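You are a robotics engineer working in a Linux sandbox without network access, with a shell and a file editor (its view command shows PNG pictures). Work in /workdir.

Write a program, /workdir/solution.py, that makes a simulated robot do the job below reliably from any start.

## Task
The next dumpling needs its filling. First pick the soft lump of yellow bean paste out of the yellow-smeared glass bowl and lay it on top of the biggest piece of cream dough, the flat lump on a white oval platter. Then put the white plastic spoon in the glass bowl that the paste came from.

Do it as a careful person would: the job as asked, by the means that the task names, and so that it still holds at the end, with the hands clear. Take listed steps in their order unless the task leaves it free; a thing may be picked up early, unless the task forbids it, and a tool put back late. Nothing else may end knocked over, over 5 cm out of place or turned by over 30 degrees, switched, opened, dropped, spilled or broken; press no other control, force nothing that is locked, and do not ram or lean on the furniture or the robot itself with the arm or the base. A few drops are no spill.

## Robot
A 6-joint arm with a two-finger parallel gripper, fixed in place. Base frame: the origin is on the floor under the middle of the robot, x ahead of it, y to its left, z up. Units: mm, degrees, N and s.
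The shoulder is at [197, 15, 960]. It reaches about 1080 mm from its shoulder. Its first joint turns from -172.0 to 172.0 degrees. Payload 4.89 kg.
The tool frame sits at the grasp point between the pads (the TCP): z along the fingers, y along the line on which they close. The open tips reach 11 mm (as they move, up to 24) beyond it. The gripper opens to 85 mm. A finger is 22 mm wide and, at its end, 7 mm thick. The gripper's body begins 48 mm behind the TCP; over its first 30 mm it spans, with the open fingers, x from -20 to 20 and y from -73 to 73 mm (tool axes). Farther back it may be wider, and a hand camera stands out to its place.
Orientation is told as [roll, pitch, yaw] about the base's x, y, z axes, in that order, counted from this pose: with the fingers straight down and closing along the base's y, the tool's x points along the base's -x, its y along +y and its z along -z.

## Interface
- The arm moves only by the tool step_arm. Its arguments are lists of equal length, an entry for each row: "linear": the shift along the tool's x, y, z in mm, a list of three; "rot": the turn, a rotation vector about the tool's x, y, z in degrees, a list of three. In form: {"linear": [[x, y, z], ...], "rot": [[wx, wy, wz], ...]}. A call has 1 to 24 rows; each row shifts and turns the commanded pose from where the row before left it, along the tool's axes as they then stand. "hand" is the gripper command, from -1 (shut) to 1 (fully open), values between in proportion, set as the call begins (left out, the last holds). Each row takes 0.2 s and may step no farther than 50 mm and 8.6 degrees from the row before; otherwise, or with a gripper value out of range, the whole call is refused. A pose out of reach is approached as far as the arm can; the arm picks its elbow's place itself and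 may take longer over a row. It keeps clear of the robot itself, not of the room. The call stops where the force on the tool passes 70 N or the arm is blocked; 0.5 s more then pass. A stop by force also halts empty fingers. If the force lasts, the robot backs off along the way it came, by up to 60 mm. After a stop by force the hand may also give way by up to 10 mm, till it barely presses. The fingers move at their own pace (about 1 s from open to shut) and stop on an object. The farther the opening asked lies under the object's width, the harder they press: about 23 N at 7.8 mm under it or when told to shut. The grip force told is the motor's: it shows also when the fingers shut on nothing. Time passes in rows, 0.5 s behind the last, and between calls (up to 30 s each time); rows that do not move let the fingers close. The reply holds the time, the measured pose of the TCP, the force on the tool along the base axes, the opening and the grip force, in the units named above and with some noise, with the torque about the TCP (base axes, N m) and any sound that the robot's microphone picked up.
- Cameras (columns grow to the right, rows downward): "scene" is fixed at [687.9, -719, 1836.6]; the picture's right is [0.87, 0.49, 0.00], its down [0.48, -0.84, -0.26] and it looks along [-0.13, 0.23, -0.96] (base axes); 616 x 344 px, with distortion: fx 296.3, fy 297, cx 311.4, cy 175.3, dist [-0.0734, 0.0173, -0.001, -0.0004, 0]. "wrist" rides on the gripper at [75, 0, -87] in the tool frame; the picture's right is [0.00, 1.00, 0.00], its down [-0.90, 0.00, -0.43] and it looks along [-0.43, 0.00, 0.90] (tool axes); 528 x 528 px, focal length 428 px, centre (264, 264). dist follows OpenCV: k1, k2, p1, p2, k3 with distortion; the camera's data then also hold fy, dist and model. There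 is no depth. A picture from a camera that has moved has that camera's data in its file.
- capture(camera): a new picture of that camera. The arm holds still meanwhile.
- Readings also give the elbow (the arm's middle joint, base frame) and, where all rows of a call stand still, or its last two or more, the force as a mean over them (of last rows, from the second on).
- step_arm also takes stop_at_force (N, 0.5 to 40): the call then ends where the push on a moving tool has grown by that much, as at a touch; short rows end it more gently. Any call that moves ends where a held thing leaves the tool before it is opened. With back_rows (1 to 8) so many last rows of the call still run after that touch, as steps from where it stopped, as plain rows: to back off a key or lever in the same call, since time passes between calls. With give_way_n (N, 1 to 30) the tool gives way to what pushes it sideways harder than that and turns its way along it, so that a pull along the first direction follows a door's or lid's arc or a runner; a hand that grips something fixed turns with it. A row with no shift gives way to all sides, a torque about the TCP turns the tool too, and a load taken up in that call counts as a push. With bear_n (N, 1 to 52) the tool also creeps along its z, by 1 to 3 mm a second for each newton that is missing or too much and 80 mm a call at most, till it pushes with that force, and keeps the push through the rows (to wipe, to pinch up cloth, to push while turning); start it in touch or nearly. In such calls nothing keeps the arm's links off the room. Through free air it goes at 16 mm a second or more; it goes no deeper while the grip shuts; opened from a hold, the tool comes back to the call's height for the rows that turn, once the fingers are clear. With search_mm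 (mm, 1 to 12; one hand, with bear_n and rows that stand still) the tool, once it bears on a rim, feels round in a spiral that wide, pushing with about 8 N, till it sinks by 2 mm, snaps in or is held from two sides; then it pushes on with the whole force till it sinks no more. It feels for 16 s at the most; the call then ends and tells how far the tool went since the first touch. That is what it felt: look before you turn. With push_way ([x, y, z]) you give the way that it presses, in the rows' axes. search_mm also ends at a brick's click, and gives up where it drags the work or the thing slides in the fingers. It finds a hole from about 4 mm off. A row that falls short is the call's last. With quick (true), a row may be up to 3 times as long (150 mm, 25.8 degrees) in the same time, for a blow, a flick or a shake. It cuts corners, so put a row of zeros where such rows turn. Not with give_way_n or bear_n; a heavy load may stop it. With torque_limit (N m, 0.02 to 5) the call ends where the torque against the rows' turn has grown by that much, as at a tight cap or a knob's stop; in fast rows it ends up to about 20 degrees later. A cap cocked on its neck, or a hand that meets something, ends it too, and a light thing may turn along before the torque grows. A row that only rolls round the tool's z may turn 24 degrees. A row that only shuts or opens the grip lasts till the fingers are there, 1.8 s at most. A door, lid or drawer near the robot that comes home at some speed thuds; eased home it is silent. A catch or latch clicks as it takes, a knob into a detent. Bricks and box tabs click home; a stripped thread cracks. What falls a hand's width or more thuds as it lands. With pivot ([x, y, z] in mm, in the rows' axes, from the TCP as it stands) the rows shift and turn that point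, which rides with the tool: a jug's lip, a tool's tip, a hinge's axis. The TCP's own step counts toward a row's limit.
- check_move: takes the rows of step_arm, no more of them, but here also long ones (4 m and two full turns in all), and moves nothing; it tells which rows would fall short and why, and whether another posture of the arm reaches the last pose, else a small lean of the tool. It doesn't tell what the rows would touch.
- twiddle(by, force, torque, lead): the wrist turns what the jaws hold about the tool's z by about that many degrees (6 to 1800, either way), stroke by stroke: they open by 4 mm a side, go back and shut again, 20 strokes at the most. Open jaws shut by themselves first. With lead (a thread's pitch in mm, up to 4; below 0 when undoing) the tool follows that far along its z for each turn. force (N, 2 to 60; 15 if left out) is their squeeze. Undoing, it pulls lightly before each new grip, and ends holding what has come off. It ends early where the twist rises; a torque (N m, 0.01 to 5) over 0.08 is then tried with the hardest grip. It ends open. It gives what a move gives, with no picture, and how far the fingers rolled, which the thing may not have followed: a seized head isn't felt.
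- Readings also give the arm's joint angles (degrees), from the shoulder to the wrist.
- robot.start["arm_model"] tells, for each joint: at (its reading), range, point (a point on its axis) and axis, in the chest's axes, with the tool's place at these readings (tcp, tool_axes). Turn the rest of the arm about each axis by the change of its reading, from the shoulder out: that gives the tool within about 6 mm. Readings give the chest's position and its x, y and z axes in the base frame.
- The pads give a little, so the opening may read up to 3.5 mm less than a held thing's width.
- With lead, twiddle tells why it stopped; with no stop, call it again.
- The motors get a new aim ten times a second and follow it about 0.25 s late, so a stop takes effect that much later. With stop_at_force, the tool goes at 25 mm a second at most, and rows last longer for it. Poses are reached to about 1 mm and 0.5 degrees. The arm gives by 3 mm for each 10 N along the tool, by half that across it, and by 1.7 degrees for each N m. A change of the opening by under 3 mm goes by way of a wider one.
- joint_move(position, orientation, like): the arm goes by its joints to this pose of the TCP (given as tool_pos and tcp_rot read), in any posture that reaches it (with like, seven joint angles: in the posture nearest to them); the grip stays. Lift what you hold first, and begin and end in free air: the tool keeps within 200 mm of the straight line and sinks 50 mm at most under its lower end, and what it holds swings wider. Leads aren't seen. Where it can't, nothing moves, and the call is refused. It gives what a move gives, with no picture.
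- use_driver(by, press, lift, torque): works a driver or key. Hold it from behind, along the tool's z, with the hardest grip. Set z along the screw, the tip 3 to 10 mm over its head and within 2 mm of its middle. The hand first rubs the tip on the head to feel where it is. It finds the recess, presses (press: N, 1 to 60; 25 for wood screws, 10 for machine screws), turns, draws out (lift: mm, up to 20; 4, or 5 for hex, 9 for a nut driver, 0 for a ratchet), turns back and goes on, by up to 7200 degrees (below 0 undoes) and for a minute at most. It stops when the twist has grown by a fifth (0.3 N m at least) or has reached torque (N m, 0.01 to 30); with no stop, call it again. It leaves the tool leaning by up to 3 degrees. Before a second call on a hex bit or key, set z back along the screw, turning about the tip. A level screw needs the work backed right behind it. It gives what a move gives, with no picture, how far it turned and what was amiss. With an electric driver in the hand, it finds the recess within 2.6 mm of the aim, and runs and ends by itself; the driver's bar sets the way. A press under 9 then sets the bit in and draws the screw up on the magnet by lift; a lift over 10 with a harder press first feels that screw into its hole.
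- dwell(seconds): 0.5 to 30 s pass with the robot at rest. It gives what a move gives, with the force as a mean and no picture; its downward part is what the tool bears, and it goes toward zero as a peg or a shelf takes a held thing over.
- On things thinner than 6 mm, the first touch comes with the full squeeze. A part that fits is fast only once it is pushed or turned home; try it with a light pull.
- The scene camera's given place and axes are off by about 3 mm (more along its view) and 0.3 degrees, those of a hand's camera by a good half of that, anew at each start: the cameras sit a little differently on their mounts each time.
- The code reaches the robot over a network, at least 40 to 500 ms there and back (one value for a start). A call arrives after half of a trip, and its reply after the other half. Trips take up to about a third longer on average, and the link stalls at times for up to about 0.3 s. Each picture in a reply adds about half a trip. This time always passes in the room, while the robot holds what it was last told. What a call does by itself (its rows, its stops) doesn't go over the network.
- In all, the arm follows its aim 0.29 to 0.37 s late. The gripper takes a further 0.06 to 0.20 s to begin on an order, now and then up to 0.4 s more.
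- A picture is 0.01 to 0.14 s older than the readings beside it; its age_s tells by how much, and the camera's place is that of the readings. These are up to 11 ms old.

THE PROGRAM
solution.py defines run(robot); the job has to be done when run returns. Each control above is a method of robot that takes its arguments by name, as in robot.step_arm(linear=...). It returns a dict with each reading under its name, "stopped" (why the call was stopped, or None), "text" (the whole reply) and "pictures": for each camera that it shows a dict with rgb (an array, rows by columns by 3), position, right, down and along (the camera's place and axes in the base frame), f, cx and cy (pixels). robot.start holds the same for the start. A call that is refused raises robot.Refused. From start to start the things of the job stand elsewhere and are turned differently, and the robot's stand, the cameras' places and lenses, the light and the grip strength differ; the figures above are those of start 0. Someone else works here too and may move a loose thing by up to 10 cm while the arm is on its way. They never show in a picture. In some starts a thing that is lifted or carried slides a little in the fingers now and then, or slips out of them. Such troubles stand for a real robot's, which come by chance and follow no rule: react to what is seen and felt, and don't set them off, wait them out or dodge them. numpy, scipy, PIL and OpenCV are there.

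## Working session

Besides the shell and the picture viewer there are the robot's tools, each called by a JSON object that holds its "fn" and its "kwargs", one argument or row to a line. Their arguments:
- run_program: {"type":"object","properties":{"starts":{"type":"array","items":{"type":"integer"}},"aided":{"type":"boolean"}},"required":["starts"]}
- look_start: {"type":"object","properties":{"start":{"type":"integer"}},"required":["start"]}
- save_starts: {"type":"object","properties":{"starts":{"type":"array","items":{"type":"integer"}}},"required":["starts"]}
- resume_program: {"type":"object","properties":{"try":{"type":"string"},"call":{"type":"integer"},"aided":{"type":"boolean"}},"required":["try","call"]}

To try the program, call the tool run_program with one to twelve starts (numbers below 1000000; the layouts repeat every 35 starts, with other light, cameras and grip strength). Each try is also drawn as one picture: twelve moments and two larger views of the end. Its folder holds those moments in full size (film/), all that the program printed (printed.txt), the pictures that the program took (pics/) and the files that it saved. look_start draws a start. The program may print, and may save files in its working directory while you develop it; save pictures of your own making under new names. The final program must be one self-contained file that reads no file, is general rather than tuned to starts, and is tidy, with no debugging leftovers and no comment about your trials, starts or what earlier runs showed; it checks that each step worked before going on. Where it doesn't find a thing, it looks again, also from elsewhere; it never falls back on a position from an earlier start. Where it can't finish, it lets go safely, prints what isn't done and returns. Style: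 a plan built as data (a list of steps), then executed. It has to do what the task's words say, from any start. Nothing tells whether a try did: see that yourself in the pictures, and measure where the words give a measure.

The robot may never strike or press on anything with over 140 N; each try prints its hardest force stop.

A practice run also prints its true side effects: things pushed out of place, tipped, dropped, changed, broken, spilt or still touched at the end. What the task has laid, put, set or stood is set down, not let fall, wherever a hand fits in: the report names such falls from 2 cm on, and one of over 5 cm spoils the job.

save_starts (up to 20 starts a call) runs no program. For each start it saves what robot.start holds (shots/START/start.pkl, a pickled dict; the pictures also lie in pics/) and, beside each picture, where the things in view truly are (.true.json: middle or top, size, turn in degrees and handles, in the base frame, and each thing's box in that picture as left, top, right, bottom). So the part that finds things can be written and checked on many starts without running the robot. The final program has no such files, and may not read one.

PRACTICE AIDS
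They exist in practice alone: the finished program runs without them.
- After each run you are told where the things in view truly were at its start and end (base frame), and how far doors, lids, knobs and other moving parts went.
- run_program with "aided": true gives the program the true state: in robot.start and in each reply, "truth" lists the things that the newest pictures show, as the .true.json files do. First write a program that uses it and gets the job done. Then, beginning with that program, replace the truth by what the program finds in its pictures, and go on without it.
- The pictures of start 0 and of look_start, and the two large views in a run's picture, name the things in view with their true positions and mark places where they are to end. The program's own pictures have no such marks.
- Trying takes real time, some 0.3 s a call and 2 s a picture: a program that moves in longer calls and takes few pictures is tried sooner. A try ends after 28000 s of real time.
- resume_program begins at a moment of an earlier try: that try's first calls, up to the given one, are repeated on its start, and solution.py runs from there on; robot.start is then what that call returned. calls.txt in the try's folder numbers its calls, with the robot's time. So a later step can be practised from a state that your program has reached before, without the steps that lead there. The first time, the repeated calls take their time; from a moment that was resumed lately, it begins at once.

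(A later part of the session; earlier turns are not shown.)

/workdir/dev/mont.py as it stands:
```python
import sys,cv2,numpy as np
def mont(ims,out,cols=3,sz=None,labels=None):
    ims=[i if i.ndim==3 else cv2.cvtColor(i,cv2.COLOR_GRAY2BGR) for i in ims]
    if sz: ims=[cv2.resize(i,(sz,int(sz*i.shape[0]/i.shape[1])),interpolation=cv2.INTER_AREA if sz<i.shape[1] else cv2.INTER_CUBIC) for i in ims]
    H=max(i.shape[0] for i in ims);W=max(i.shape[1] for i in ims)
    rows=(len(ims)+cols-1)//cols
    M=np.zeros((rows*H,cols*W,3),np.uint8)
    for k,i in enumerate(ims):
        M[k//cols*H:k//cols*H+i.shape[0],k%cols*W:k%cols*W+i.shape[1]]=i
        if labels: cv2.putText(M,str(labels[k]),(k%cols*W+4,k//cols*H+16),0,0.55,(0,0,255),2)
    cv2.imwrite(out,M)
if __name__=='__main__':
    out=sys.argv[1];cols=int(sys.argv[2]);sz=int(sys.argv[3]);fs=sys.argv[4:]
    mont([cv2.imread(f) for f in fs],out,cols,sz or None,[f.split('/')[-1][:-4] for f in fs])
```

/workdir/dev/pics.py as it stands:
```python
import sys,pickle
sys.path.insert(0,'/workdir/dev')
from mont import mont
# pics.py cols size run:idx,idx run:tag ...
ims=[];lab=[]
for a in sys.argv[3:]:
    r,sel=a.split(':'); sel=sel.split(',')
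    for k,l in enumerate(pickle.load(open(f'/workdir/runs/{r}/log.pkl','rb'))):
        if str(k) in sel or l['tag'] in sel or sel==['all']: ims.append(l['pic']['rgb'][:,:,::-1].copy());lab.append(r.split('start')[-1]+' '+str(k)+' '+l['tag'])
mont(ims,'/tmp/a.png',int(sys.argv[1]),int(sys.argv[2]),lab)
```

```bash
cd /workdir; sed -n '/grip_paste\/hover/,/grip_spoon/p' runs/047_start20/debug.txt | grep -v "find_rims" | cut -c1-200 | head -50; python3 dev/pics.py 4 450 047_start20:lay_paste,check_paste
```

```text
9 t=24.8 grip_paste/hover/set_opening 1 {'hand': 0.08} [745.8, -463.3, 1005.0] [0.0, 4.8, -39.0] w 46.6 0.0 F [0.4, 0.6, -0.6]  
10 t=28.3 grip_paste/hover/move/send 14 {} [721.8, -498.2, 936.9] [0.0, -15.1, -117.8] w 46.6 0.1 F [0.1, -1.3, -0.8]  
11 t=31.5 grip_paste/hover/feel/send 12 {'stop_at_force': 4.0} [715.3, -510.1, 888.7] [0.0, -15.1, -117.8] w 46.6 0.0 F [-0.2, -0.4, 0.7]  
12 PIC 4 wrist grip_paste/hover/view_of
       find_lump (array([ 708. , -524. ,  807.1]), 10, '->', (array([ 706.7, -524.1,  807.1]),), array([25.7, 36.1]))
13 t=35.1 grip_paste/lower/feel/send 13 {'stop_at_force': 3.5} [707.9, -520.7, 839.8] [0.0, -15.1, -117.8] w 46.6 0.1 F [-0.3, 0.6, 0.0]  
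14 t=37.9 grip_paste/lower/feel/send 16 {'stop_at_force': 2.5} [708.2, -521.6, 823.6] [0.0, -15.0, -117.8] w 46.6 0.1 F [-0.6, -0.2, 1.0] stopped in row 11: the force on the tool changed by as much as
       lower -3.9107014565259988
15 t=39.2 grip_paste/move/send 3 {} [707.5, -522.0, 827.1] [0.0, -15.1, -117.8] w 46.6 0.0 F [0.6, -0.2, -0.1]  
16 t=40.5 grip_paste/close_softly/set_opening 1 {'hand': -0.24} [707.5, -522.0, 827.1] [0.0, -15.0, -117.8] w 32.3 0.0 F [-1.1, 0.1, 0.3]  
17 t=41.7 grip_paste/close_softly/set_opening 1 {'hand': -0.02} [707.5, -522.0, 827.1] [0.0, -15.1, -117.8] w 41.1 0.1 F [0.1, -0.4, 0.2]  
18 t=47.4 grip_paste/close_softly/set_opening 1 {'hand': -0.28} [707.4, -522.0, 827.1] [0.0, -15.1, -117.8] w 30.4 0.4 F [0.6, 0.1, -0.5]  
19 t=48.5 grip_paste/close_softly/set_opening 1 {'hand': -0.06} [707.5, -522.0, 827.1] [0.0, -15.1, -117.8] w 40.4 0.2 F [0.3, -0.4, -1.2]  
20 t=54.3 grip_paste/close_softly/set_opening 1 {'hand': -0.32} [707.4, -522.0, 827.1] [0.0, -15.1, -117.8] w 28.2 0.6 F [0.1, 0.5, -0.1]  
21 t=55.4 grip_paste/close_softly/set_opening 1 {'hand': -0.11} [707.4, -522.0, 827.1] [0.0, -15.1, -117.8] w 38.6 0.0 F [-1.1, 0.1, 0.1]  
22 t=56.5 grip_paste/close_softly/set_opening 1 {'hand': -0.37} [707.5, -522.0, 827.1] [0.0, -15.1, -117.8] w 27.7 0.0 F [-0.1, -0.2, 0.1]  
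23 t=57.9 grip_paste/close_softly/set_opening 1 {'hand': -0.15} [707.5, -522.0, 827.1] [0.0, -15.0, -117.8] w 36.2 0.2 F [-0.2, 0.7, 0.0]  
24 t=59.0 grip_paste/close_softly/set_opening 1 {'hand': -0.41} [707.5, -522.0, 827.3] [0.0, -15.1, -117.8] w 25.5 0.3 F [-0.1, -0.3, -0.5]  
25 t=61.8 lay_paste/rise/move/send 10 {} [718.1, -504.2, 903.1] [0.0, -15.0, -117.8] w 25.5 0.0 F [0.1, 0.5, 0.2]  
26 PIC 5 wrist lay_paste/paste_in_hand/view_of
      TRUE bean paste lump [717.0, -507.0, 879.0] None None
       find_lump (array([ 717.3, -506.3,  881.3]), 18, '->', (array([ 716.8, -506.9,  881.3]),), array([33.1, 22.8]))
27 t=66.2 lay_paste/locate/look/move/send 17 {} [739.3, -252.7, 887.2] [0.2, 5.1, -20.3] w 25.5 0.0 F [-0.3, -0.8, 0.4]  
28 PIC 6 wrist lay_paste/locate/look/view_of
      TRUE bean paste lump [735.0, -250.0, 863.0] None None
       spot ('big piece of dough', array([ 717.2, -243.5,  812. ]), 120, '->', (array([ 711.6, -241.9,  812. ]),))
       choose (30.1, (array([ 712.4, -239.1,  844.6]), -107.8, 15.0), 34.5, None, 'counter', 800.0)
29 t=70.4 lay_paste/move/send 15 {} [713.7, -239.6, 884.0] [0.1, -15.0, -108.1] w 25.5 0.0 F [-0.2, 0.7, -0.2]  
30 PIC 7 wrist lay_paste/paste_in_hand/view_of
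      TRUE bean paste lump [697.0, -232.0, 818.0] None None
       find_lump (array([ 712.9, -242.5,  862.2]), 18, '->', None, None)
PRINT lay paste: the bean paste is not in the hand
31 t=72.6 check_paste/lies_at/rise/move/send 6 {} [718.7, -223.3, 946.1] [0.0, -15.0, -108.0] w 25.5 0.1 F [-0.6, 0.5, -0.1]  
32 t=76.3 check_paste/lies_at/locate/look/move/send 15 {} [705.2, -236.7, 1002.1] [0.0, 4.8, -20.3] w 25.5 0.0 F [-0.3, 0.7, -0.1]  
33 PIC 8 wrist check_paste/lies_at/locate/look/view_of
       spot ('bean paste', array([ 713.7, -239.6,  805.5]), 120, '->', (array([ 703.4, -232.6,  805.5]),))
       spot ('big piece of dough', array([ 711.6, -241.9,  812. ]), 120, '->', (array([ 709.9, -240.3,  812. ]),))
34 t=78.6 grip_spoon/locate/look/move/send 5 {} [815.6, -264.6, 1015.6] [-0.1, 4.8, -19.3] w 25.5 0.1 F [0.1, 0.8, 0.0]  
```

View /tmp/a.png

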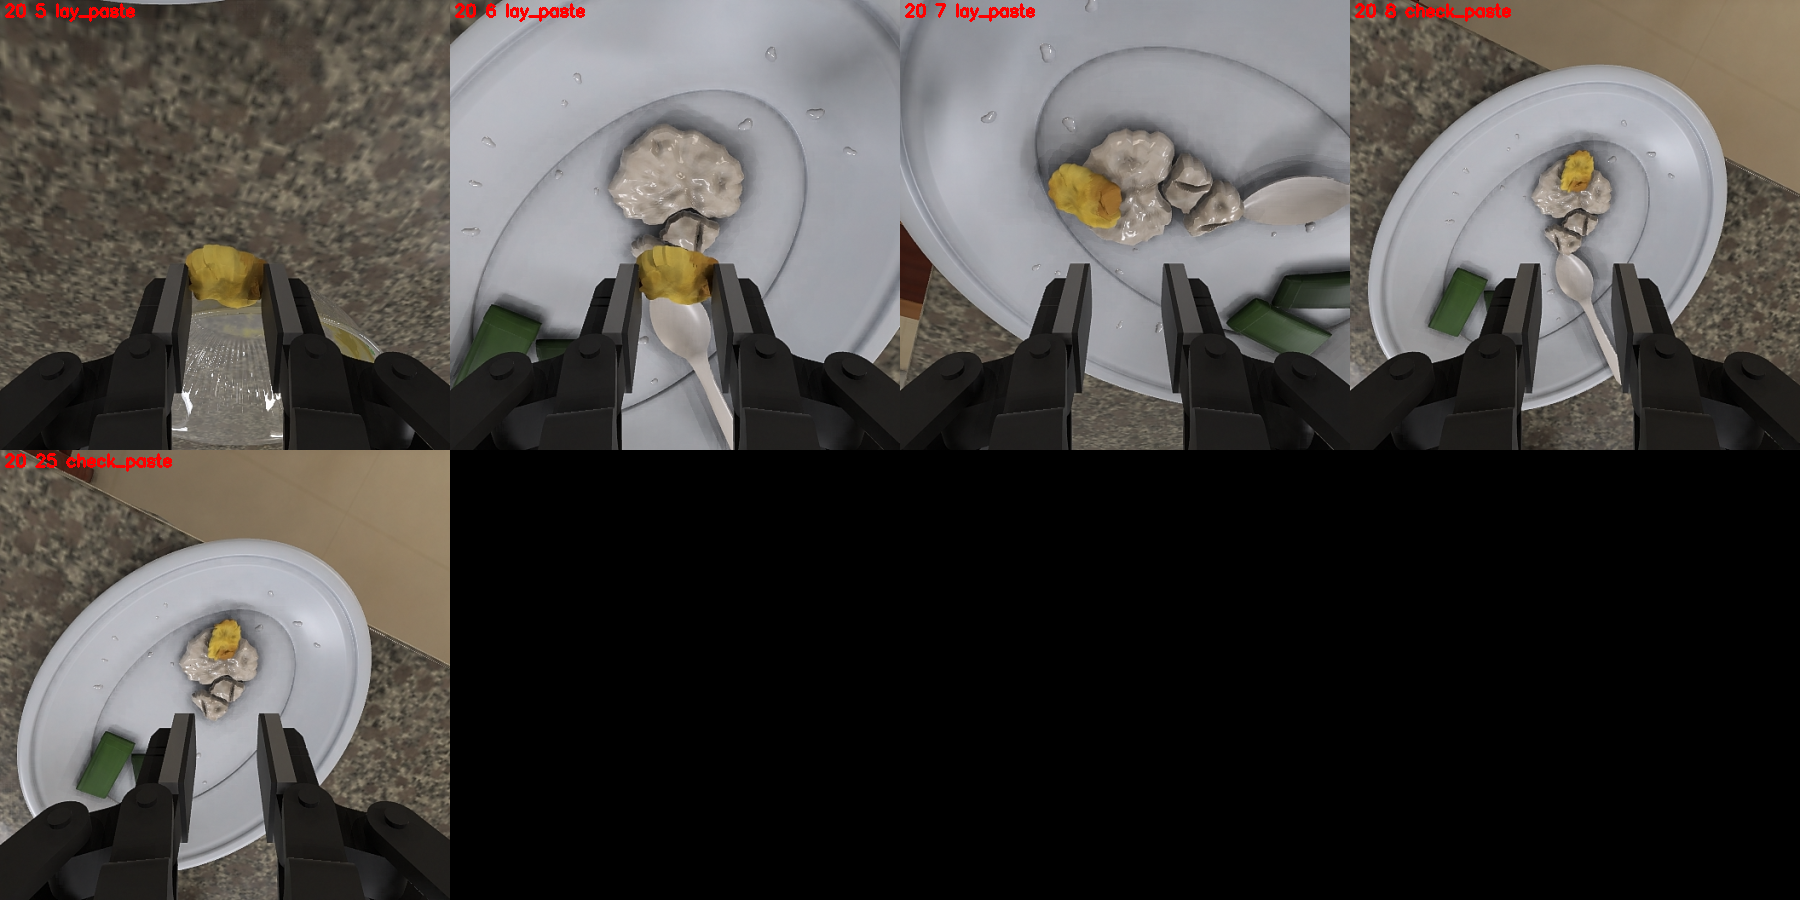

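```bash
cd /workdir; ls; wc -l dev/p*.py; cat dev/build.sh; cat dev/p4_job.py
```

```text
__pycache__
dev
pics
runs
shots
solution.py
start0
tab.py
  188 dev/p1_geometry.py
  320 dev/p2_vision.py
  104 dev/p3_arm.py
  496 dev/p4_job.py
   10 dev/pics.py
 1118 total
#!/bin/bash
cd /workdir; cat dev/p1_geometry.py dev/p2_vision.py dev/p3_arm.py dev/p4_job.py > dev/final.py
if [ "$1" = final ]; then cp dev/final.py solution.py; else cat dev/final.py dev/harness.py "$@" > solution.py; fi
python3 -m py_compile solution.py && wc -l solution.py
# ---------------------------------------------------------------- the job

HIGH_LOOK, LOW_LOOK = 300.0, 175.0      # from the hand camera to what it looks at
FREE_HEIGHT = 120.0                     # of the fingertips, when the empty hand travels
LAST_STRETCH = 12 * UP                  # every grip and release ends straight down
MARGIN = 12.0                           # wished for between the hand and the dishes
PINCH_ROOM = 11.0                       # by which the open fingers are wider than the lump
SPOON_REST_TILT = 13.0
DRAG = 65.0                             # by which a hemmed-in spoon is drawn into the open

Option = namedtuple("Option", "cost pose entry opening closed pull", defaults=[None, None])


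class Job:
    """What is known of the room, and the steps of the job."""

    def __init__(self, robot):
        self.robot, self.arm = robot, Arm(robot)
        self.attempt = 0                # how often the step at hand has failed
        self.counter, self.counter_felt = USUAL_COUNTER, False
        self.stone = {}
        self.scene_correction = np.zeros(3)
        self.places = {}
        self.other_dishes = np.empty((0, 3))
        self.held = None                # the thing in the hand,
        self.taken = None               # the option by which it was gripped
        self.grip = None                # and where it is in the tool frame
        self.failed = []                # poses at which a grip or a release did not work
        self.squeeze = 0.885            # opening on the paste, as a share of its width

    # ---- looking

    def view_of(self, camera, picture=None):
        picture = picture or self.robot.capture(camera=camera)["pictures"][camera]
        if camera not in self.stone:
            self.stone[camera] = stone_colour(picture["rgb"])
        if camera == "scene":
            return View(picture, self.stone[camera], self.scene_correction)
        view = View(picture, self.stone[camera])
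        for side in (1, -1):
            view.hide(to_world(self.arm.pose, finger_points(self.arm.opening) * [1, side, 1]))
        return view

    def look_pose(self, target, distance, side=0.0):
        seen_at = CAMERA_AT + [0, side, 0] + distance * SIGHT
        for tilt in range(-5, 46, 3):
            pose = Pose(np.zeros(3), self.arm.outward(target), tilt)
            pose = shifted(pose, target - to_world(pose, seen_at))
            if self.arm.reaches(pose):
                return pose
        return None

    def look(self, target, distance=HIGH_LOOK, side=0.0):
        pose = self.look_pose(target, distance, side)
        if pose is None:
            raise Setback("the place to look at is out of reach")
        self.arm.move(pose, 25.0 if self.held else 40.0)
        view = self.view_of("wrist")
        if self.held is PASTE:
            half = self.arm.opening / 2
            view.hide(to_world(self.arm.pose, list(product((-22, 22), (-half, half), (12, 28)))))
        return view

    def expected(self, thing):
        """Where the thing was last seen; failing that, at the dough or amid the fixed picture."""
        picture = self.robot.start["pictures"]["scene"]
        eye, along = np.array(picture["position"]), np.array(picture["along"])
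        middle = eye + along * (self.counter - eye[2]) / along[2]
        return at_height(self.places.get(thing, self.places.get(DOUGH, middle)),
                         self.counter + thing.height)

    def spot(self, thing, view, near, radius):
        """Look for the thing in this view and note its place."""
        found = thing.find(view, near, radius)
        if found:
            self.places[thing] = found.at
        return found

    def spot_in_scene(self, thing, scene):
        return self.spot(thing, scene, self.expected(thing), thing.range)

    def spot_by_hand(self, thing, near, radius):
        if not self.look_pose(near, HIGH_LOOK):
            return None
        self.rise(FREE_HEIGHT)
        return self.spot(thing, self.look(near), near, radius)

    def search(self, thing):
        """Look for a missing thing from all round, and wherever the fixed camera hints at it."""
        middle = self.expected(thing)
        for shift in [0 * UP, *(160 * direction(np.arange(0, 360, 60)))]:
            if self.spot_by_hand(thing, middle + shift, 150):
                return
            hint = thing.find(self.view_of("scene"), middle, thing.range)
            if hint and self.spot_by_hand(thing, at_height(hint.at, middle[2]), 60):
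                return
        raise Setback(f"the {thing.name} is not to be seen")

    def locate(self, thing, distance=HIGH_LOOK):
        """Bring the thing into the middle of the hand camera's view; returns it and the view."""
        if thing not in self.places:
            self.search(thing)
        for side in (0, 0, 30, -30):
            aim = self.places[thing]
            view = self.look(aim, distance, side)
            found = self.spot(thing, view, aim, 120)
            if found and apart(found.at, aim) < 30:
                return found, view
            if not found:
                self.search(thing)
                distance = HIGH_LOOK
        raise Setback(f"the {thing.name} cannot be seen clearly")

    def look_past_glass(self, target, side):
        """Look from beside the target, on the side away from the bowl."""
        across = direction(self.arm.outward(target) + 90)
        return self.look(target, side=np.copysign(side, (self.expected(BOWL) - target) @ across))

    def second_look(self, view, target):
        """Note the bowl if this view has it, then look from beside."""
        self.spot(BOWL, view, at_height(target, self.counter + BOWL_HEIGHT), 190)
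        return self.look_past_glass(target, 70)

    def lies_at(self, thing, support, leeway):
        """Whether the thing is seen to lie at the middle of its support."""
        self.rise(FREE_HEIGHT)
        found, view = self.locate(thing)
        if apart(found.at, self.expected(support)) > 150:
            return False
        under = self.spot(support, view, self.expected(support), 120) or self.locate(support)[0]
        return apart(found.at, under.at) < leeway

    # ---- choosing and making moves

    def dishes(self):
        bowl = [bowl_wall(self.expected(BOWL))] if BOWL in self.places else []
        return cKDTree(np.concatenate([self.other_dishes, *bowl]))

    def choose(self, options, dearest=np.inf):
        """The cheapest option in reach, counting want of room and likeness to failed ones."""
        dishes = self.dishes()
        best, least = None, dearest
        for option in sorted(options, key=lambda option: option.cost):
            pose = option.pose
            if option.cost >= least:
                break
            way = [pose] + [backed(shifted(pose, LAST_STRETCH), back) for back in (0, 20, 40, 70)]
            if not all(map(self.arm.reaches, way + self.arm.line_to(option.entry, 40))):
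                continue
            hand = hand_points(option.opening)
            room = dishes.query(np.concatenate([to_world(stop, hand) for stop in way]),
                                distance_upper_bound=MARGIN)[0].min()
            repeats = sum(alike(pose, failed) for failed in self.failed)
            cost = option.cost + 8 * max(MARGIN - room, 0) + 40 * repeats
            if room > 3 and cost < least:
                best, least = option, cost
        if best is None:
            raise Setback("there is no way to get the hand there")
        return best

    def raised(self, pose, height):
        """The pose drawn back along the fingers till their tips are so high over the counter."""
        lack = self.counter + height - tips_height(pose, self.arm.opening)
        return backed(pose, max(lack, 0) / np.cos(np.radians(pose.tilt)))

    def rise(self, height, step=20.0):
        goal = self.raised(self.arm.aim, height)
        if np.linalg.norm(goal.at - self.arm.aim.at) > 2:
            self.arm.move(goal, step)

    def pick_option(self, cost, pose, opening, closed=None):
        entry = self.raised(shifted(pose, LAST_STRETCH), FREE_HEIGHT)
        return Option(cost, pose, entry, opening, closed)

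    def hover(self, option):
        """Come down along the fingers to a little short of a grip, and look from there."""
        self.arm.set_opening(option.opening)
        self.arm.move(option.entry)
        if self.arm.feel(backed(shifted(option.pose, LAST_STRETCH), 50), 4.0, 5.0):
            self.failed.append(option.pose)
            raise Setback("something is in the hand's way")
        return self.view_of("wrist")

    def lower(self, pose, force, overshoot):
        """Go on to the pose and past it until a touch; returns how far above it that came."""
        touched = (self.arm.feel(shifted(pose, LAST_STRETCH), force + 1, 5.0)
                   or self.arm.feel(shifted(pose, -overshoot * UP), force, 2.0))
        return self.arm.pose.at[2] - pose.at[2] if touched else None

    def release(self, opening):
        self.arm.set_opening(opening)
        self.held = None
        self.rise(FREE_HEIGHT, 15.0)

    def lost(self, resume):
        thing, self.held = self.held, None
        self.places[thing] = at_height(self.arm.pose.at, self.counter + thing.height)
        return Setback(f"the {thing.name} is not in the hand", resume)

    # ---- the steps: the room

    def survey(self):
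        """Measure the counter's height and take everything's place from the fixed camera."""
        picture = self.robot.start["pictures"]["scene"]
        scene = self.view_of("scene", picture)
        if not self.spot_in_scene(PASTE, scene):
            self.spot_in_scene(DOUGH, scene)
            self.search(PASTE)
        middle = at_height(self.expected(PASTE), self.counter)
        views = [self.look(middle, HIGH_LOOK + 30 * (1 + self.attempt), side) for side in (40, -40)]
        self.counter = counter_height(views, middle)
        self.places[PASTE] = self.expected(PASTE)
        rough = self.spot_in_scene(PASTE, scene)
        exact = rough and find_lump(views[1], rough.at, 20)
        if exact:
            self.scene_correction = exact.at - rough.at
            scene = self.view_of("scene", picture)
        for thing in (PASTE, DOUGH, BOWL, SPOON):
            self.spot_in_scene(thing, scene)
        rims = find_rims(scene, at_height(middle, self.counter + BOWL_HEIGHT), 450)
        bowls = [bowl_wall(at) for at, _ in rims if apart(at, self.expected(BOWL)) > 30]
        platter = at_height(self.expected(DOUGH), self.counter + PLATTER_HEIGHT)
        self.other_dishes = np.concatenate([find_platter_rim(scene, platter), *bowls])

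    def correct_heights(self, by):
        """The first touch tells by how much the hand camera misjudges heights."""
        self.counter, self.counter_felt = self.counter + by, True
        self.places = {thing: at + by * UP for thing, at in self.places.items()}

    # ---- the steps: the paste

    def pinches(self, lump, clutter):
        """Ways to pinch the lump: across it or, where room is short, by its ends."""
        axis, bowl = long_axis(lump.outline), self.expected(BOWL)
        for quarter, skew, tilt in product(range(4), range(-20, 21, 10), range(-30, 31, 5)):
            heading, end_on = axis + 90 * quarter + skew, quarter % 2
            opening = breadth(lump.outline, heading) + PINCH_ROOM
            closed = (self.squeeze - 0.185 * end_on) * breadth(lump.outline, heading - skew)
            tips = lump.at + 11 * np.sin(np.radians(tilt)) * direction(heading)
            pose = backed(Pose(tips, heading, tilt), tip_reach(closed))
            pose = shifted(pose, (lump.at[2] - LUMP_MIDDLE - tips_height(pose, closed)) * UP)
            sight = to_world(backed(pose, 60), CAMERA_AT) - lump.at
            through_glass = (apart(lump.at + sight * BOWL_HEIGHT / sight[2], bowl) - 15
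                             < BOWL_RADIUS < apart(lump.at, bowl))
            offsets = np.abs(to_tool(Pose(tips, heading, 0), clutter))
            underfoot = np.sum((offsets[:, 0] < 12) & (offsets[:, 1] < opening / 2 + 8))
            cost = (25 * end_on + 0.6 * abs(skew) + abs(tilt) + 30 * through_glass
                    + 0.25 * underfoot + 0.03 * abs(wrap(heading - self.arm.outward(lump.at))))
            yield self.pick_option(cost, pose, opening, closed)

    def grip_paste(self):
        self.rise(FREE_HEIGHT)
        lump, view = self.locate(PASTE)
        other_view = self.second_look(view, lump.at)
        other = find_lump(other_view, lump.at, 25)
        if not other:
            raise Setback("the paste is no longer where it was")
        at, miss = crossing([view.eye, other_view.eye], [lump.at, other.at])
        if miss > 5 or not -12 < at[2] - self.counter < 45:
            raise Setback("the two views of the paste disagree")
        self.places[PASTE] = at

        option = self.choose(self.pinches(Patch(at, lump.outline), find_clutter(view, at)))
        lump = find_lump(self.hover(option), at, 10)
        if not lump:
            raise Setback("the paste is no longer where it was")
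        pose = shifted(option.pose, lump.at - at)
        touch = self.lower(pose, 2.5, 15)
        if touch is None or touch > 11:
            self.failed.append(pose)
            raise Setback("the fingertips did not come down beside the paste")
        floor = tips_height(self.arm.pose, self.arm.opening)
        if not self.counter_felt:
            self.correct_heights(floor - max(at[2] - LUMP_MIDDLE - 1.5, self.counter))
        lift = floor + 1.2 - tips_height(self.arm.aim, option.closed)
        self.arm.move(shifted(self.arm.aim, lift * UP))
        self.arm.close_softly(option.opening - PINCH_ROOM, option.closed)
        self.held, self.taken = PASTE, option._replace(pose=self.arm.aim)
        self.grip = to_tool(self.arm.pose, at_height(lump.at, floor + LUMP_MIDDLE))

    def paste_in_hand(self):
        """The lump between the fingers; if it is gone, the next pinch will be firmer."""
        lump = find_lump(self.view_of("wrist"), to_world(self.arm.pose, self.grip), 18)
        if not lump:
            self.squeeze = max(self.squeeze - 0.05, 0.73)
            self.failed.append(self.taken.pose)
            raise self.lost("check paste")
        self.grip = to_tool(self.arm.pose, lump.at)
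        return lump

    def lay_paste(self):
        """Carry the lump low, and let it go just over the dough, lengthwise."""
        self.rise(BOWL_HEIGHT + 14, 10.0)
        lump, heading = self.paste_in_hand(), self.arm.pose.heading
        dough, _ = self.locate(DOUGH, LOW_LOOK)
        axis, options = long_axis(dough.outline), []
        for turn in range(-180, 180, 10):
            pose = Pose(np.zeros(3), heading + turn, self.taken.pose.tilt)
            lift = self.counter + DOUGH_TOP + 1.7 - tips_height(pose, self.arm.opening)
            pose = shifted(pose, at_height(dough.at - to_world(pose, self.grip), lift))
            cost = (breadth(lump.outline, axis - turn)
                    + 0.08 * abs(wrap(pose.heading - self.arm.pose.heading)))
            options.append(Option(cost, pose, shifted(pose, 40 * UP), self.arm.opening + 9))
        option = self.choose(options)
        self.arm.move(option.entry, 15.0)
        self.paste_in_hand()
        pose = shifted(option.pose, at_height(dough.at - to_world(option.pose, self.grip), 0))
        touch = self.lower(pose, 1.5, 0)
        if touch is not None and touch > 12:
            raise Setback("the hand was stopped above the dough")
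        self.places[PASTE] = at_height(dough.at, self.counter + DOUGH_TOP + LUMP_MIDDLE)
        self.release(option.opening)

    def check_paste(self):
        if not self.lies_at(PASTE, DOUGH, 14):
            raise Setback("the paste does not lie on the dough", "grip paste")

    # ---- the steps: the spoon

    def spoon_grips(self, spoon):
        """Ways to grip the handle: best at the neck, leaning as the hand must at the bowl."""
        bowl = at_height(self.expected(BOWL), self.counter + 115)
        outward = self.arm.outward(bowl)
        needed = next((tilt for tilt in range(14, 27, 2) if self.arm.reaches(
            Pose(bowl + 12 * direction(outward), outward, tilt))), 28)
        for along, opening, flip, lean in product((2, 18, 34, 52), (28, 19), (1, -1),
                                                  range(-20, 21, 2)):
            point = spoon_points(spoon, [[along, 0, 2]])[0]
            pose = Pose(point, spoon.heading + 90 - 90 * flip, flip * spoon.tilt + lean)
            cost = abs(flip * SPOON_REST_TILT + lean - needed) + along + 2 * (28 - opening)
            yield self.pick_option(cost, backed(pose, tip_reach(opening) - 10), opening)

    def hooks(self, spoon):
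        """Ways to hook the edge of the shut, leaning fingertips into or behind an end of it."""
        dishes, hand = self.dishes(), hand_points(0)
        for along, way, tilt in product((-42, 55), range(0, 360, 15), (-42, -32, -22, 22, 32, 42)):
            pull = DRAG * direction(way)
            edge = spoon_points(spoon, [[along, 0, -4]])[0] - 8 * direction(way)
            pose = Pose(np.zeros(3), way + 180 * (tilt > 0), tilt)
            pose = shifted(pose, edge - to_world(pose, [np.copysign(11, tilt), 0, tip_reach(0)]))
            finish = to_world(shifted(pose, pull), hand)
            if np.isinf(dishes.query(finish, distance_upper_bound=MARGIN / 2)[0]).all():
                gain = dishes.query(edge + pull + 50 * UP)[0]
                cost = (along > 0) * (20 + 60 * abs(direction(way) @ direction(spoon.heading)))
                option = self.pick_option(cost + 0.3 * abs(tilt) - gain, pose, 0.0)
                yield option._replace(pull=pull)

    def drag_spoon(self, spoon):
        """Drag the spoon away from the dish that keeps the hand from it."""
        option = self.choose(self.hooks(spoon))
        self.hover(option)
        self.lower(option.pose, 2.0, 20)
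        self.places[SPOON] = spoon.at + option.pull / 2
        self.arm.move(shifted(self.arm.aim, option.pull), 5.0, bear_n=2.0)
        self.arm.take_bearings()
        self.rise(FREE_HEIGHT)

    def uncover_spoon(self):
        """Drag the spoon out if it lies under the bowl's overhang."""
        near, bowl = at_height(self.expected(SPOON), self.counter + 5), self.expected(BOWL)
        if apart(near, bowl) < 2 * BOWL_RADIUS:
            view = self.look_past_glass(near, 110)
            view.hide(bowl_wall(bowl))
            spoon = find_spoon(view, near, 100)
            if spoon and apart(spoon.at, bowl) < BOWL_RADIUS + 10:
                self.drag_spoon(spoon)

    def note_spoon_grip(self, spoon):
        self.grip = to_tool(self.arm.pose, spoon_points(spoon, [[0, 0, 0], [50, 0, 0]])) * [1, 0, 1]

    def grip_spoon(self):
        self.rise(FREE_HEIGHT)
        self.uncover_spoon()
        spoon, view = self.locate(SPOON)
        views = [view, self.second_look(view, spoon.at)]
        spoon, score = fit_spoon(views, spoon._replace(tilt=7.0), (3, 3, 10, 2, 10))
        if score < 0.55:
            raise Setback("the two views of the spoon disagree")
        self.places[SPOON] = spoon.at
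        self.spot_in_scene(BOWL, self.view_of("scene"))

        try:
            option = self.choose(self.spoon_grips(spoon), dearest=65)
        except Setback as no_room:
            self.drag_spoon(spoon)
            raise Setback("the spoon lay too near a dish to be gripped") from no_room
        nearer, score = fit_spoon([self.hover(option)], spoon, (3, 3, 2, 2, 2))
        if score < 0.55:
            raise Setback("the spoon is no longer where it was")
        pose = shifted(option.pose, nearer.at - spoon.at)
        touch = self.lower(pose, 2.5, 9)
        if touch is not None and touch > 12:
            self.failed.append(pose)
            raise Setback("the fingertips did not come down beside the handle")
        self.arm.move(backed(self.arm.aim, 1.5))
        self.arm.set_opening(0)
        if not 4 < self.arm.opening < 15:
            self.failed.append(pose)
            self.release(option.opening)
            raise Setback("the fingers did not close on the handle")
        self.held, self.taken = SPOON, option._replace(pose=self.arm.aim)
        self.note_spoon_grip(nearer)

    def check_spoon_held(self):
        if self.arm.opening < 3:
            raise self.lost("grip spoon")

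    def lift_spoon(self):
        """Ease the spoon up and away from what its tip rests against, then lift it."""
        self.check_spoon_held()
        spoon = carried_spoon(self.arm.pose, self.grip)
        self.arm.move(shifted(self.arm.aim, 3 * direction(spoon.heading) + 15 * UP), 6.0)
        self.rise(BOWL_HEIGHT + 30)
        self.check_spoon_held()

    def put_spoon(self):
        """Lower the spoon into the bowl, lying as it will rest, until it touches."""
        self.check_spoon_held()
        self.rise(BOWL_HEIGHT + 30)
        bowl, view = self.locate(BOWL, LOW_LOOK)
        self.check_spoon_held()
        spoon, score = fit_spoon([view], carried_spoon(self.arm.pose, self.grip), (6, 6, 3, 1, 2))
        if score > 0.5:
            self.note_spoon_grip(spoon)

        foot, options = at_height(bowl.at, self.counter), []
        for turn, tilt in product(range(-135, 136, 15), range(-30, 43, 2)):
            pose = Pose(np.zeros(3), self.arm.outward(foot) + turn, tilt)
            spoon = carried_spoon(pose, self.grip)
            if -6 < spoon.tilt < 28:
                pose = shifted(pose, foot + resting_place(spoon) - spoon.at)
                cost = abs(spoon.tilt - SPOON_REST_TILT) + 0.5 * abs(tilt) + 0.1 * abs(turn)
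                options.append(Option(cost, pose, shifted(pose, 60 * UP), 22.0))
        option = self.choose(options)
        self.arm.move(option.entry, 15.0)
        touch = self.lower(option.pose, 1.5, 14)
        self.check_spoon_held()
        if touch is None or touch > min(18 + 6 * self.attempt, 32):
            self.failed.append(option.pose)
            self.arm.move(option.entry, 15.0)
            raise Setback("the spoon did not come to rest in the bowl")
        self.places[SPOON] = carried_spoon(self.arm.pose, self.grip).at
        self.release(option.opening)

    def check_spoon(self):
        if not self.lies_at(SPOON, BOWL, 35):
            raise Setback("the spoon does not lie in the bowl", "grip spoon")

    def leave_safely(self):
        """Set down what is in the hand where it was taken, and draw the hand clear."""
        self.rise(FREE_HEIGHT)
        if self.held:
            self.arm.move(self.taken.entry, 25.0)
            self.arm.feel(self.taken.pose, 1.5)
            self.release(self.taken.opening)


Step = namedtuple("Step", "name action goal tries")
PLAN = [
    Step("survey", Job.survey, "find the things", 3),
    Step("grip paste", Job.grip_paste, "pinch the bean paste", 8),
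    Step("lay paste", Job.lay_paste, "lay it on the biggest piece of dough", 8),
    Step("check paste", Job.check_paste, "see that it lies there", 7),
    Step("grip spoon", Job.grip_spoon, "grip the spoon", 8),
    Step("lift spoon", Job.lift_spoon, "lift it", 8),
    Step("put spoon", Job.put_spoon, "put it in the paste bowl", 10),
    Step("check spoon", Job.check_spoon, "see that it lies there", 4),
    Step("check again", Job.check_paste, "see that the paste has stayed on the dough", 3),
]


def run(robot):
    job = Job(robot)
    names = [step.name for step in PLAN]
    failures = dict.fromkeys(names, 0)
    index = 0
    while index < len(PLAN):
        step = PLAN[index]
        job.attempt = failures[step.name]
        try:
            step.action(job)
            index += 1
        except Setback as setback:
            print(f"{step.name}: {setback}")
            failures[step.name] += 1
            index = names.index(setback.resume or step.name)
            if failures[step.name] >= step.tries:
                break
    if index == len(PLAN):
        print("Done: the paste lies on the dough and the spoon in the paste bowl.")
        return
    try:
        job.leave_safely()
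    except Setback as setback:
        print(f"leaving: {setback}")
    print("Not done: " + "; ".join(step.goal for step in PLAN[index:]))
```

```bash
cd /workdir; cat dev/p1_geometry.py; cat dev/p3_arm.py
```

```text
"""Lay the bean paste on the big piece of dough, then put the spoon in the paste bowl.

The fixed camera gives rough places, the hand camera fine ones just before each
grip and release, and every last approach is guarded by touch. Units: mm, degrees.
"""
from collections import namedtuple
from itertools import product

import cv2
import numpy as np
from scipy.spatial import cKDTree
from scipy.spatial.transform import Rotation

# Sizes of the things; heights count from the counter, whose own height is measured.
USUAL_COUNTER = 800.0
LUMP_MIDDLE = 5.5
DOUGH_MIDDLE, DOUGH_TOP = 12.0, 17.0
PLATTER_HEIGHT, PLATTER_AREA = 36.0, 63000.0
BOWL_RADIUS, BOWL_HEIGHT = 84.5, 64.0
BOWL_INSIDE = np.array([(0, 4.5), (29, 4.5), (38, 7.5), (48, 12), (57, 18.5), (65, 29),
                        (71.5, 40.5), (82, 64)])                        # radius, height
SPOON_SIDE = np.array([(-64.5, 2), (-62, 5.5), (-58, 9.2), (-50, 13.4), (-40, 15), (-31, 13.7),
                       (-23, 9.7), (-17, 5.2), (-9, 4.1), (9, 4.1), (30, 4.9), (55, 5.6),
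                       (64.5, 4.2)])                                    # along, half width
SPOON_KEEL = np.array([(-64.5, -3), (-52, -8), (-40, -10), (-25, -7), (0, -2), (64.5, -2)])

UP = np.array([0.0, 0.0, 1.0])
CAMERA_AT = np.array([75.0, 0.0, -87.0])
SIGHT = np.array([-0.34, 0.0, 0.94])    # from the hand camera, just past the fingers

Pose = namedtuple("Pose", "at heading tilt")
Patch = namedtuple("Patch", "at outline", defaults=[None])
Spoon = namedtuple("Spoon", "at heading tilt")


class Setback(Exception):
    """A step did not work out; the plan goes on from the step named, if one is."""

    def __init__(self, reason, resume=None):
        super().__init__(reason)
        self.resume = resume


# ---------------------------------------------------------------- geometry

def wrap(angle):
    return (angle + 180.0) % 360.0 - 180.0


def direction(heading, rise=0.0):
    """Unit vectors for compass headings and angles of rise."""
    h, r = np.broadcast_arrays(np.radians(heading), np.radians(rise))
    return np.stack([np.cos(h) * np.cos(r), np.sin(h) * np.cos(r), np.sin(r)], -1)


def heading_of(vector):
    return np.degrees(np.arctan2(vector[1], vector[0]))


def apart(a, b):
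    """Horizontal distance."""
    return float(np.hypot(a[0] - b[0], a[1] - b[1]))


def breadth(points, heading):
    """Extent of the points across this heading."""
    return np.ptp(points @ direction(heading + 90))


def long_axis(points):
    return min(range(0, 180, 3), key=lambda heading: breadth(points, heading))


def at_height(point, z):
    return np.array([point[0], point[1], z], float)


def axes_of(heading, tilt):
    """Tool axes as columns: fingers down, then swung by tilt toward the heading."""
    return np.stack([-direction(heading, tilt), direction(heading + 90),
                     direction(heading, tilt - 90)], -1)


def to_world(pose, points):
    return pose.at + np.asarray(points, float) @ axes_of(pose.heading, pose.tilt).T


def to_tool(pose, points):
    return (points - pose.at) @ axes_of(pose.heading, pose.tilt)


def shifted(pose, by):
    return pose._replace(at=pose.at + by)


def backed(pose, distance):
    """The pose drawn back along the fingers."""
    return pose._replace(at=to_world(pose, [0, 0, -distance]))


def alike(a, b):
    """Whether two poses put the fingers in much the same place, whichever finger goes where."""
    _, closing, pointing = np.sum(axes_of(a.heading, a.tilt) * axes_of(b.heading, b.tilt), 0)
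    return apart(a.at, b.at) < 30 and abs(closing) > 0.7 and pointing > np.cos(np.radians(12))


def tip_reach(opening):
    """How far the fingertips stand beyond the TCP; they swing on links."""
    return 0.945 * np.sqrt(57.15 ** 2 - (opening / 2 - 4.9) ** 2) - 29.6


def tips_height(pose, opening):
    return to_world(pose, [[x, 0, tip_reach(opening)] for x in (-11, 11)])[:, 2].min()


def finger_points(opening):
    """Points of the finger on the tool's +y side, with its linkage."""
    inner, tip, knuckle = opening / 2, tip_reach(opening), 58 + 0.18 * opening
    back = np.array([(11, inner + 7.5, tip), (11, inner + 8, tip - 14), (13, inner + 14, tip - 32),
                     (19, inner + 24, tip - 46), (19, knuckle, -62), (19, knuckle, -74)])
    levels = np.concatenate([np.linspace(a, b, 4) for a, b in zip(back, back[1:])])
    return np.array([(side * x, across, z) for x, y, z in levels for side in (-1, 0, 1)
                     for across in np.linspace(inner, y, 3)])


def hand_points(opening):
    """Points of the whole hand in the tool frame: fingers, body, side box and camera."""
    finger = finger_points(opening)
    body = [39 * direction(a) + [0, 0, z] for a in range(0, 360, 15) for z in range(-150, -59, 10)]
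    boxes = [list(product(*np.linspace(low, high, 5).T)) for low, high in
             (((-56, -21, -118), (-30, 21, -74)), ((60, -15, -116), (91, 15, -80)))]
    return np.concatenate([finger, finger * [1, -1, 1], body, *boxes])


def spoon_points(spoon, local):
    """Places (along, across, up) of the spoon in the base frame; poses may be arrays."""
    axes = np.stack([direction(spoon.heading, spoon.tilt), direction(spoon.heading + 90),
                     direction(spoon.heading, spoon.tilt + 90)], -2)
    return np.asarray(spoon.at)[..., None, :] + np.asarray(local, float) @ axes


def spoon_outline(count):
    """Points round the spoon and their outward normals, in its own axes."""
    along, half = SPOON_SIDE.T
    side = np.stack([along, half, np.interp(along, [-40, -17], [-2, 0])], 1)
    loop = np.concatenate([side, side[::-1] * [1, -1, 1], side[:1]])
    steps = np.linalg.norm(np.diff(loop, axis=0), axis=1)
    run = np.concatenate([[0], np.cumsum(steps)])
    marks = (np.arange(count) * run[-1] / count - steps[-1] / 2) % run[-1]
    points = np.stack([np.interp(marks, run, column) for column in loop.T], 1)
    tangents = np.roll(points, -1, 0) - np.roll(points, 1, 0)
    normals = np.cross(UP, tangents)
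    return points, normals / np.linalg.norm(normals, axis=1, keepdims=True)


def carried_spoon(pose, grip):
    """The spoon's pose, from the places of its middle and its handle in the tool frame."""
    middle, handle = to_world(pose, grip)
    axis = (handle - middle) / np.linalg.norm(handle - middle)
    return Spoon(middle, heading_of(axis), np.degrees(np.arcsin(axis[2])))


def resting_place(spoon):
    """Where the middle of a spoon, so turned, lies in the bowl, counted from the bowl's foot."""
    along, up = SPOON_KEEL.T
    slides = np.arange(-20.0, 31.0)[:, None] * direction(spoon.heading)
    keel = spoon_points(spoon._replace(at=slides), np.stack([along, 0 * along, up], 1))
    lifts = np.max(np.interp(np.linalg.norm(keel[..., :2], axis=-1), *BOWL_INSIDE.T)
                   - keel[..., 2], axis=1)
    return slides[np.argmin(lifts)] + lifts.min() * UP


def bowl_wall(rim):
    """Points of the wall of the bowl that has the middle of its rim here."""
    radii = np.linspace(48, BOWL_INSIDE[-1, 0], 18)
    return np.concatenate([rim + (radius + 1.5) * direction(np.arange(0, 360, 2.0))
                           + (np.interp(radius, *BOWL_INSIDE.T) - BOWL_HEIGHT) * UP
                           for radius in radii])


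def crossing(eyes, points):
    """Where two lines of sight meet, and by how much they miss each other."""
    rays = [(p - e) / np.linalg.norm(p - e) for e, p in zip(eyes, points)]
    s, t = np.linalg.lstsq(np.stack([rays[0], -rays[1]], 1), eyes[1] - eyes[0], rcond=None)[0]
    a, b = eyes[0] + s * rays[0], eyes[1] + t * rays[1]
    return (a + b) / 2, float(np.linalg.norm(a - b))


# ---------------------------------------------------------------- moving

class Arm:
    """The arm and its gripper, commanded in the base frame."""

    def __init__(self, robot):
        self.robot = robot
        model = robot.start["arm_model"]
        joints, axes = np.array(model["point"]), np.array(model["axis"])
        in_plane = joints - np.outer(joints @ axes[1], axes[1])
        self.base = np.array(robot.start["chest position"]) + joints[0]
        self.span = np.linalg.norm(in_plane[[3, 4]] - in_plane[[1, 3]], axis=1).sum()
        self.offset = (joints[5] - joints[0]) @ axes[1]
        self.wrist_link = abs((joints[6] - joints[5]) @ axes[5])
        self.hand_length = abs((model["tcp"] - joints[5]) @ axes[6])
        self.reading = robot.start
        self.take_bearings()

    @property
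    def pose(self):
        _, pitch, yaw = self.reading["tcp_rot"]
        return Pose(np.array(self.reading["tool_pos"], float), yaw, -pitch)

    @property
    def opening(self):
        return self.reading["grip_width"]

    def take_bearings(self):
        """After a stop the rows count from where the tool is, not from where it was sent."""
        turn = Rotation.from_euler("xyz", self.reading["tcp_rot"], degrees=True)
        self.aim, self.aim_axes = self.pose, turn.as_matrix() @ axes_of(0, 0)

    def outward(self, point):
        return heading_of(point - self.base)

    def reaches(self, pose):
        """Whether the elbow and the last joint stay short of their limits."""
        x, _, z = axes_of(pose.heading, pose.tilt).T
        wrist = pose.at - self.hand_length * z - self.base
        radius = np.hypot(*wrist[:2])
        if radius < 2 * self.offset:
            return False
        across = direction(heading_of(wrist) + np.degrees(np.arccos(self.offset / radius)))
        link = np.cross(across, z) / np.linalg.norm(np.cross(across, z))
        stretch = np.linalg.norm(wrist + self.wrist_link * link - self.offset * across)
        return stretch < self.span - 12 and link @ x > np.cos(np.radians(150))

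    def line_to(self, goal, step):
        """Poses along the straight way, turning so that the wrist does not wind up."""
        ends = [[*p.at, self.outward(p.at) + wrap(p.heading - self.outward(p.at)), p.tilt]
                for p in (self.aim, goal)]
        change = np.subtract(*ends)
        count = int(max(np.linalg.norm(change[:3]) / step, np.linalg.norm(change[3:]) / 7)) + 1
        return [Pose(row[:3], *row[3:]) for row in np.linspace(*ends, count + 1)[1:]]

    def send(self, goal, step, **options):
        """Go straight to the goal; returns why the arm stopped short, if it did."""
        poses = self.line_to(goal, step) + [goal, goal]
        for first in range(0, len(poses), 24):
            linear, rot = [], []
            for pose in poses[first:first + 24]:
                axes = axes_of(pose.heading, pose.tilt)
                turn = Rotation.from_matrix(self.aim_axes.T @ axes)
                linear.append(((pose.at - self.aim.at) @ self.aim_axes).tolist())
                rot.append(turn.as_rotvec(degrees=True).tolist())
                self.aim, self.aim_axes = pose, axes
            try:
                self.reading = self.robot.step_arm(linear=linear, rot=rot, **options)
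            except self.robot.Refused as refusal:
                self.take_bearings()
                raise Setback(f"a move was refused ({refusal})") from refusal
            if self.reading["stopped"]:
                self.take_bearings()
                return self.reading["stopped"]
        miss = np.linalg.norm(self.pose.at - goal.at)
        if miss > 4:
            self.take_bearings()
        if miss > 10:
            raise Setback("the arm fell short of its aim")
        return None

    def move(self, goal, step=35.0, **options):
        """A move on which nothing is to be met."""
        stopped = self.send(goal, step, **options)
        if stopped:
            raise Setback(f"the arm was stopped ({stopped})")

    def feel(self, goal, force, step=3.0):
        """Go on gently until a touch; returns whether there was one."""
        return bool(self.send(goal, step, stop_at_force=force))

    def set_opening(self, opening):
        self.reading = self.robot.step_arm(linear=[[0, 0, 0]], rot=[[0, 0, 0]],
                                           hand=float(np.clip(opening / 42.5 - 1, -1, 1)))

    def close_softly(self, width, opening):
        """Close on something soft by shallow strokes; a deep one would bring a hard squeeze."""
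        first, *further = np.arange(opening, max(width - 1.5, opening + 0.1), 1.8)[::-1]
        self.set_opening(first)
        for stroke in further:
            self.set_opening(stroke + 11)
            self.set_opening(stroke)
```

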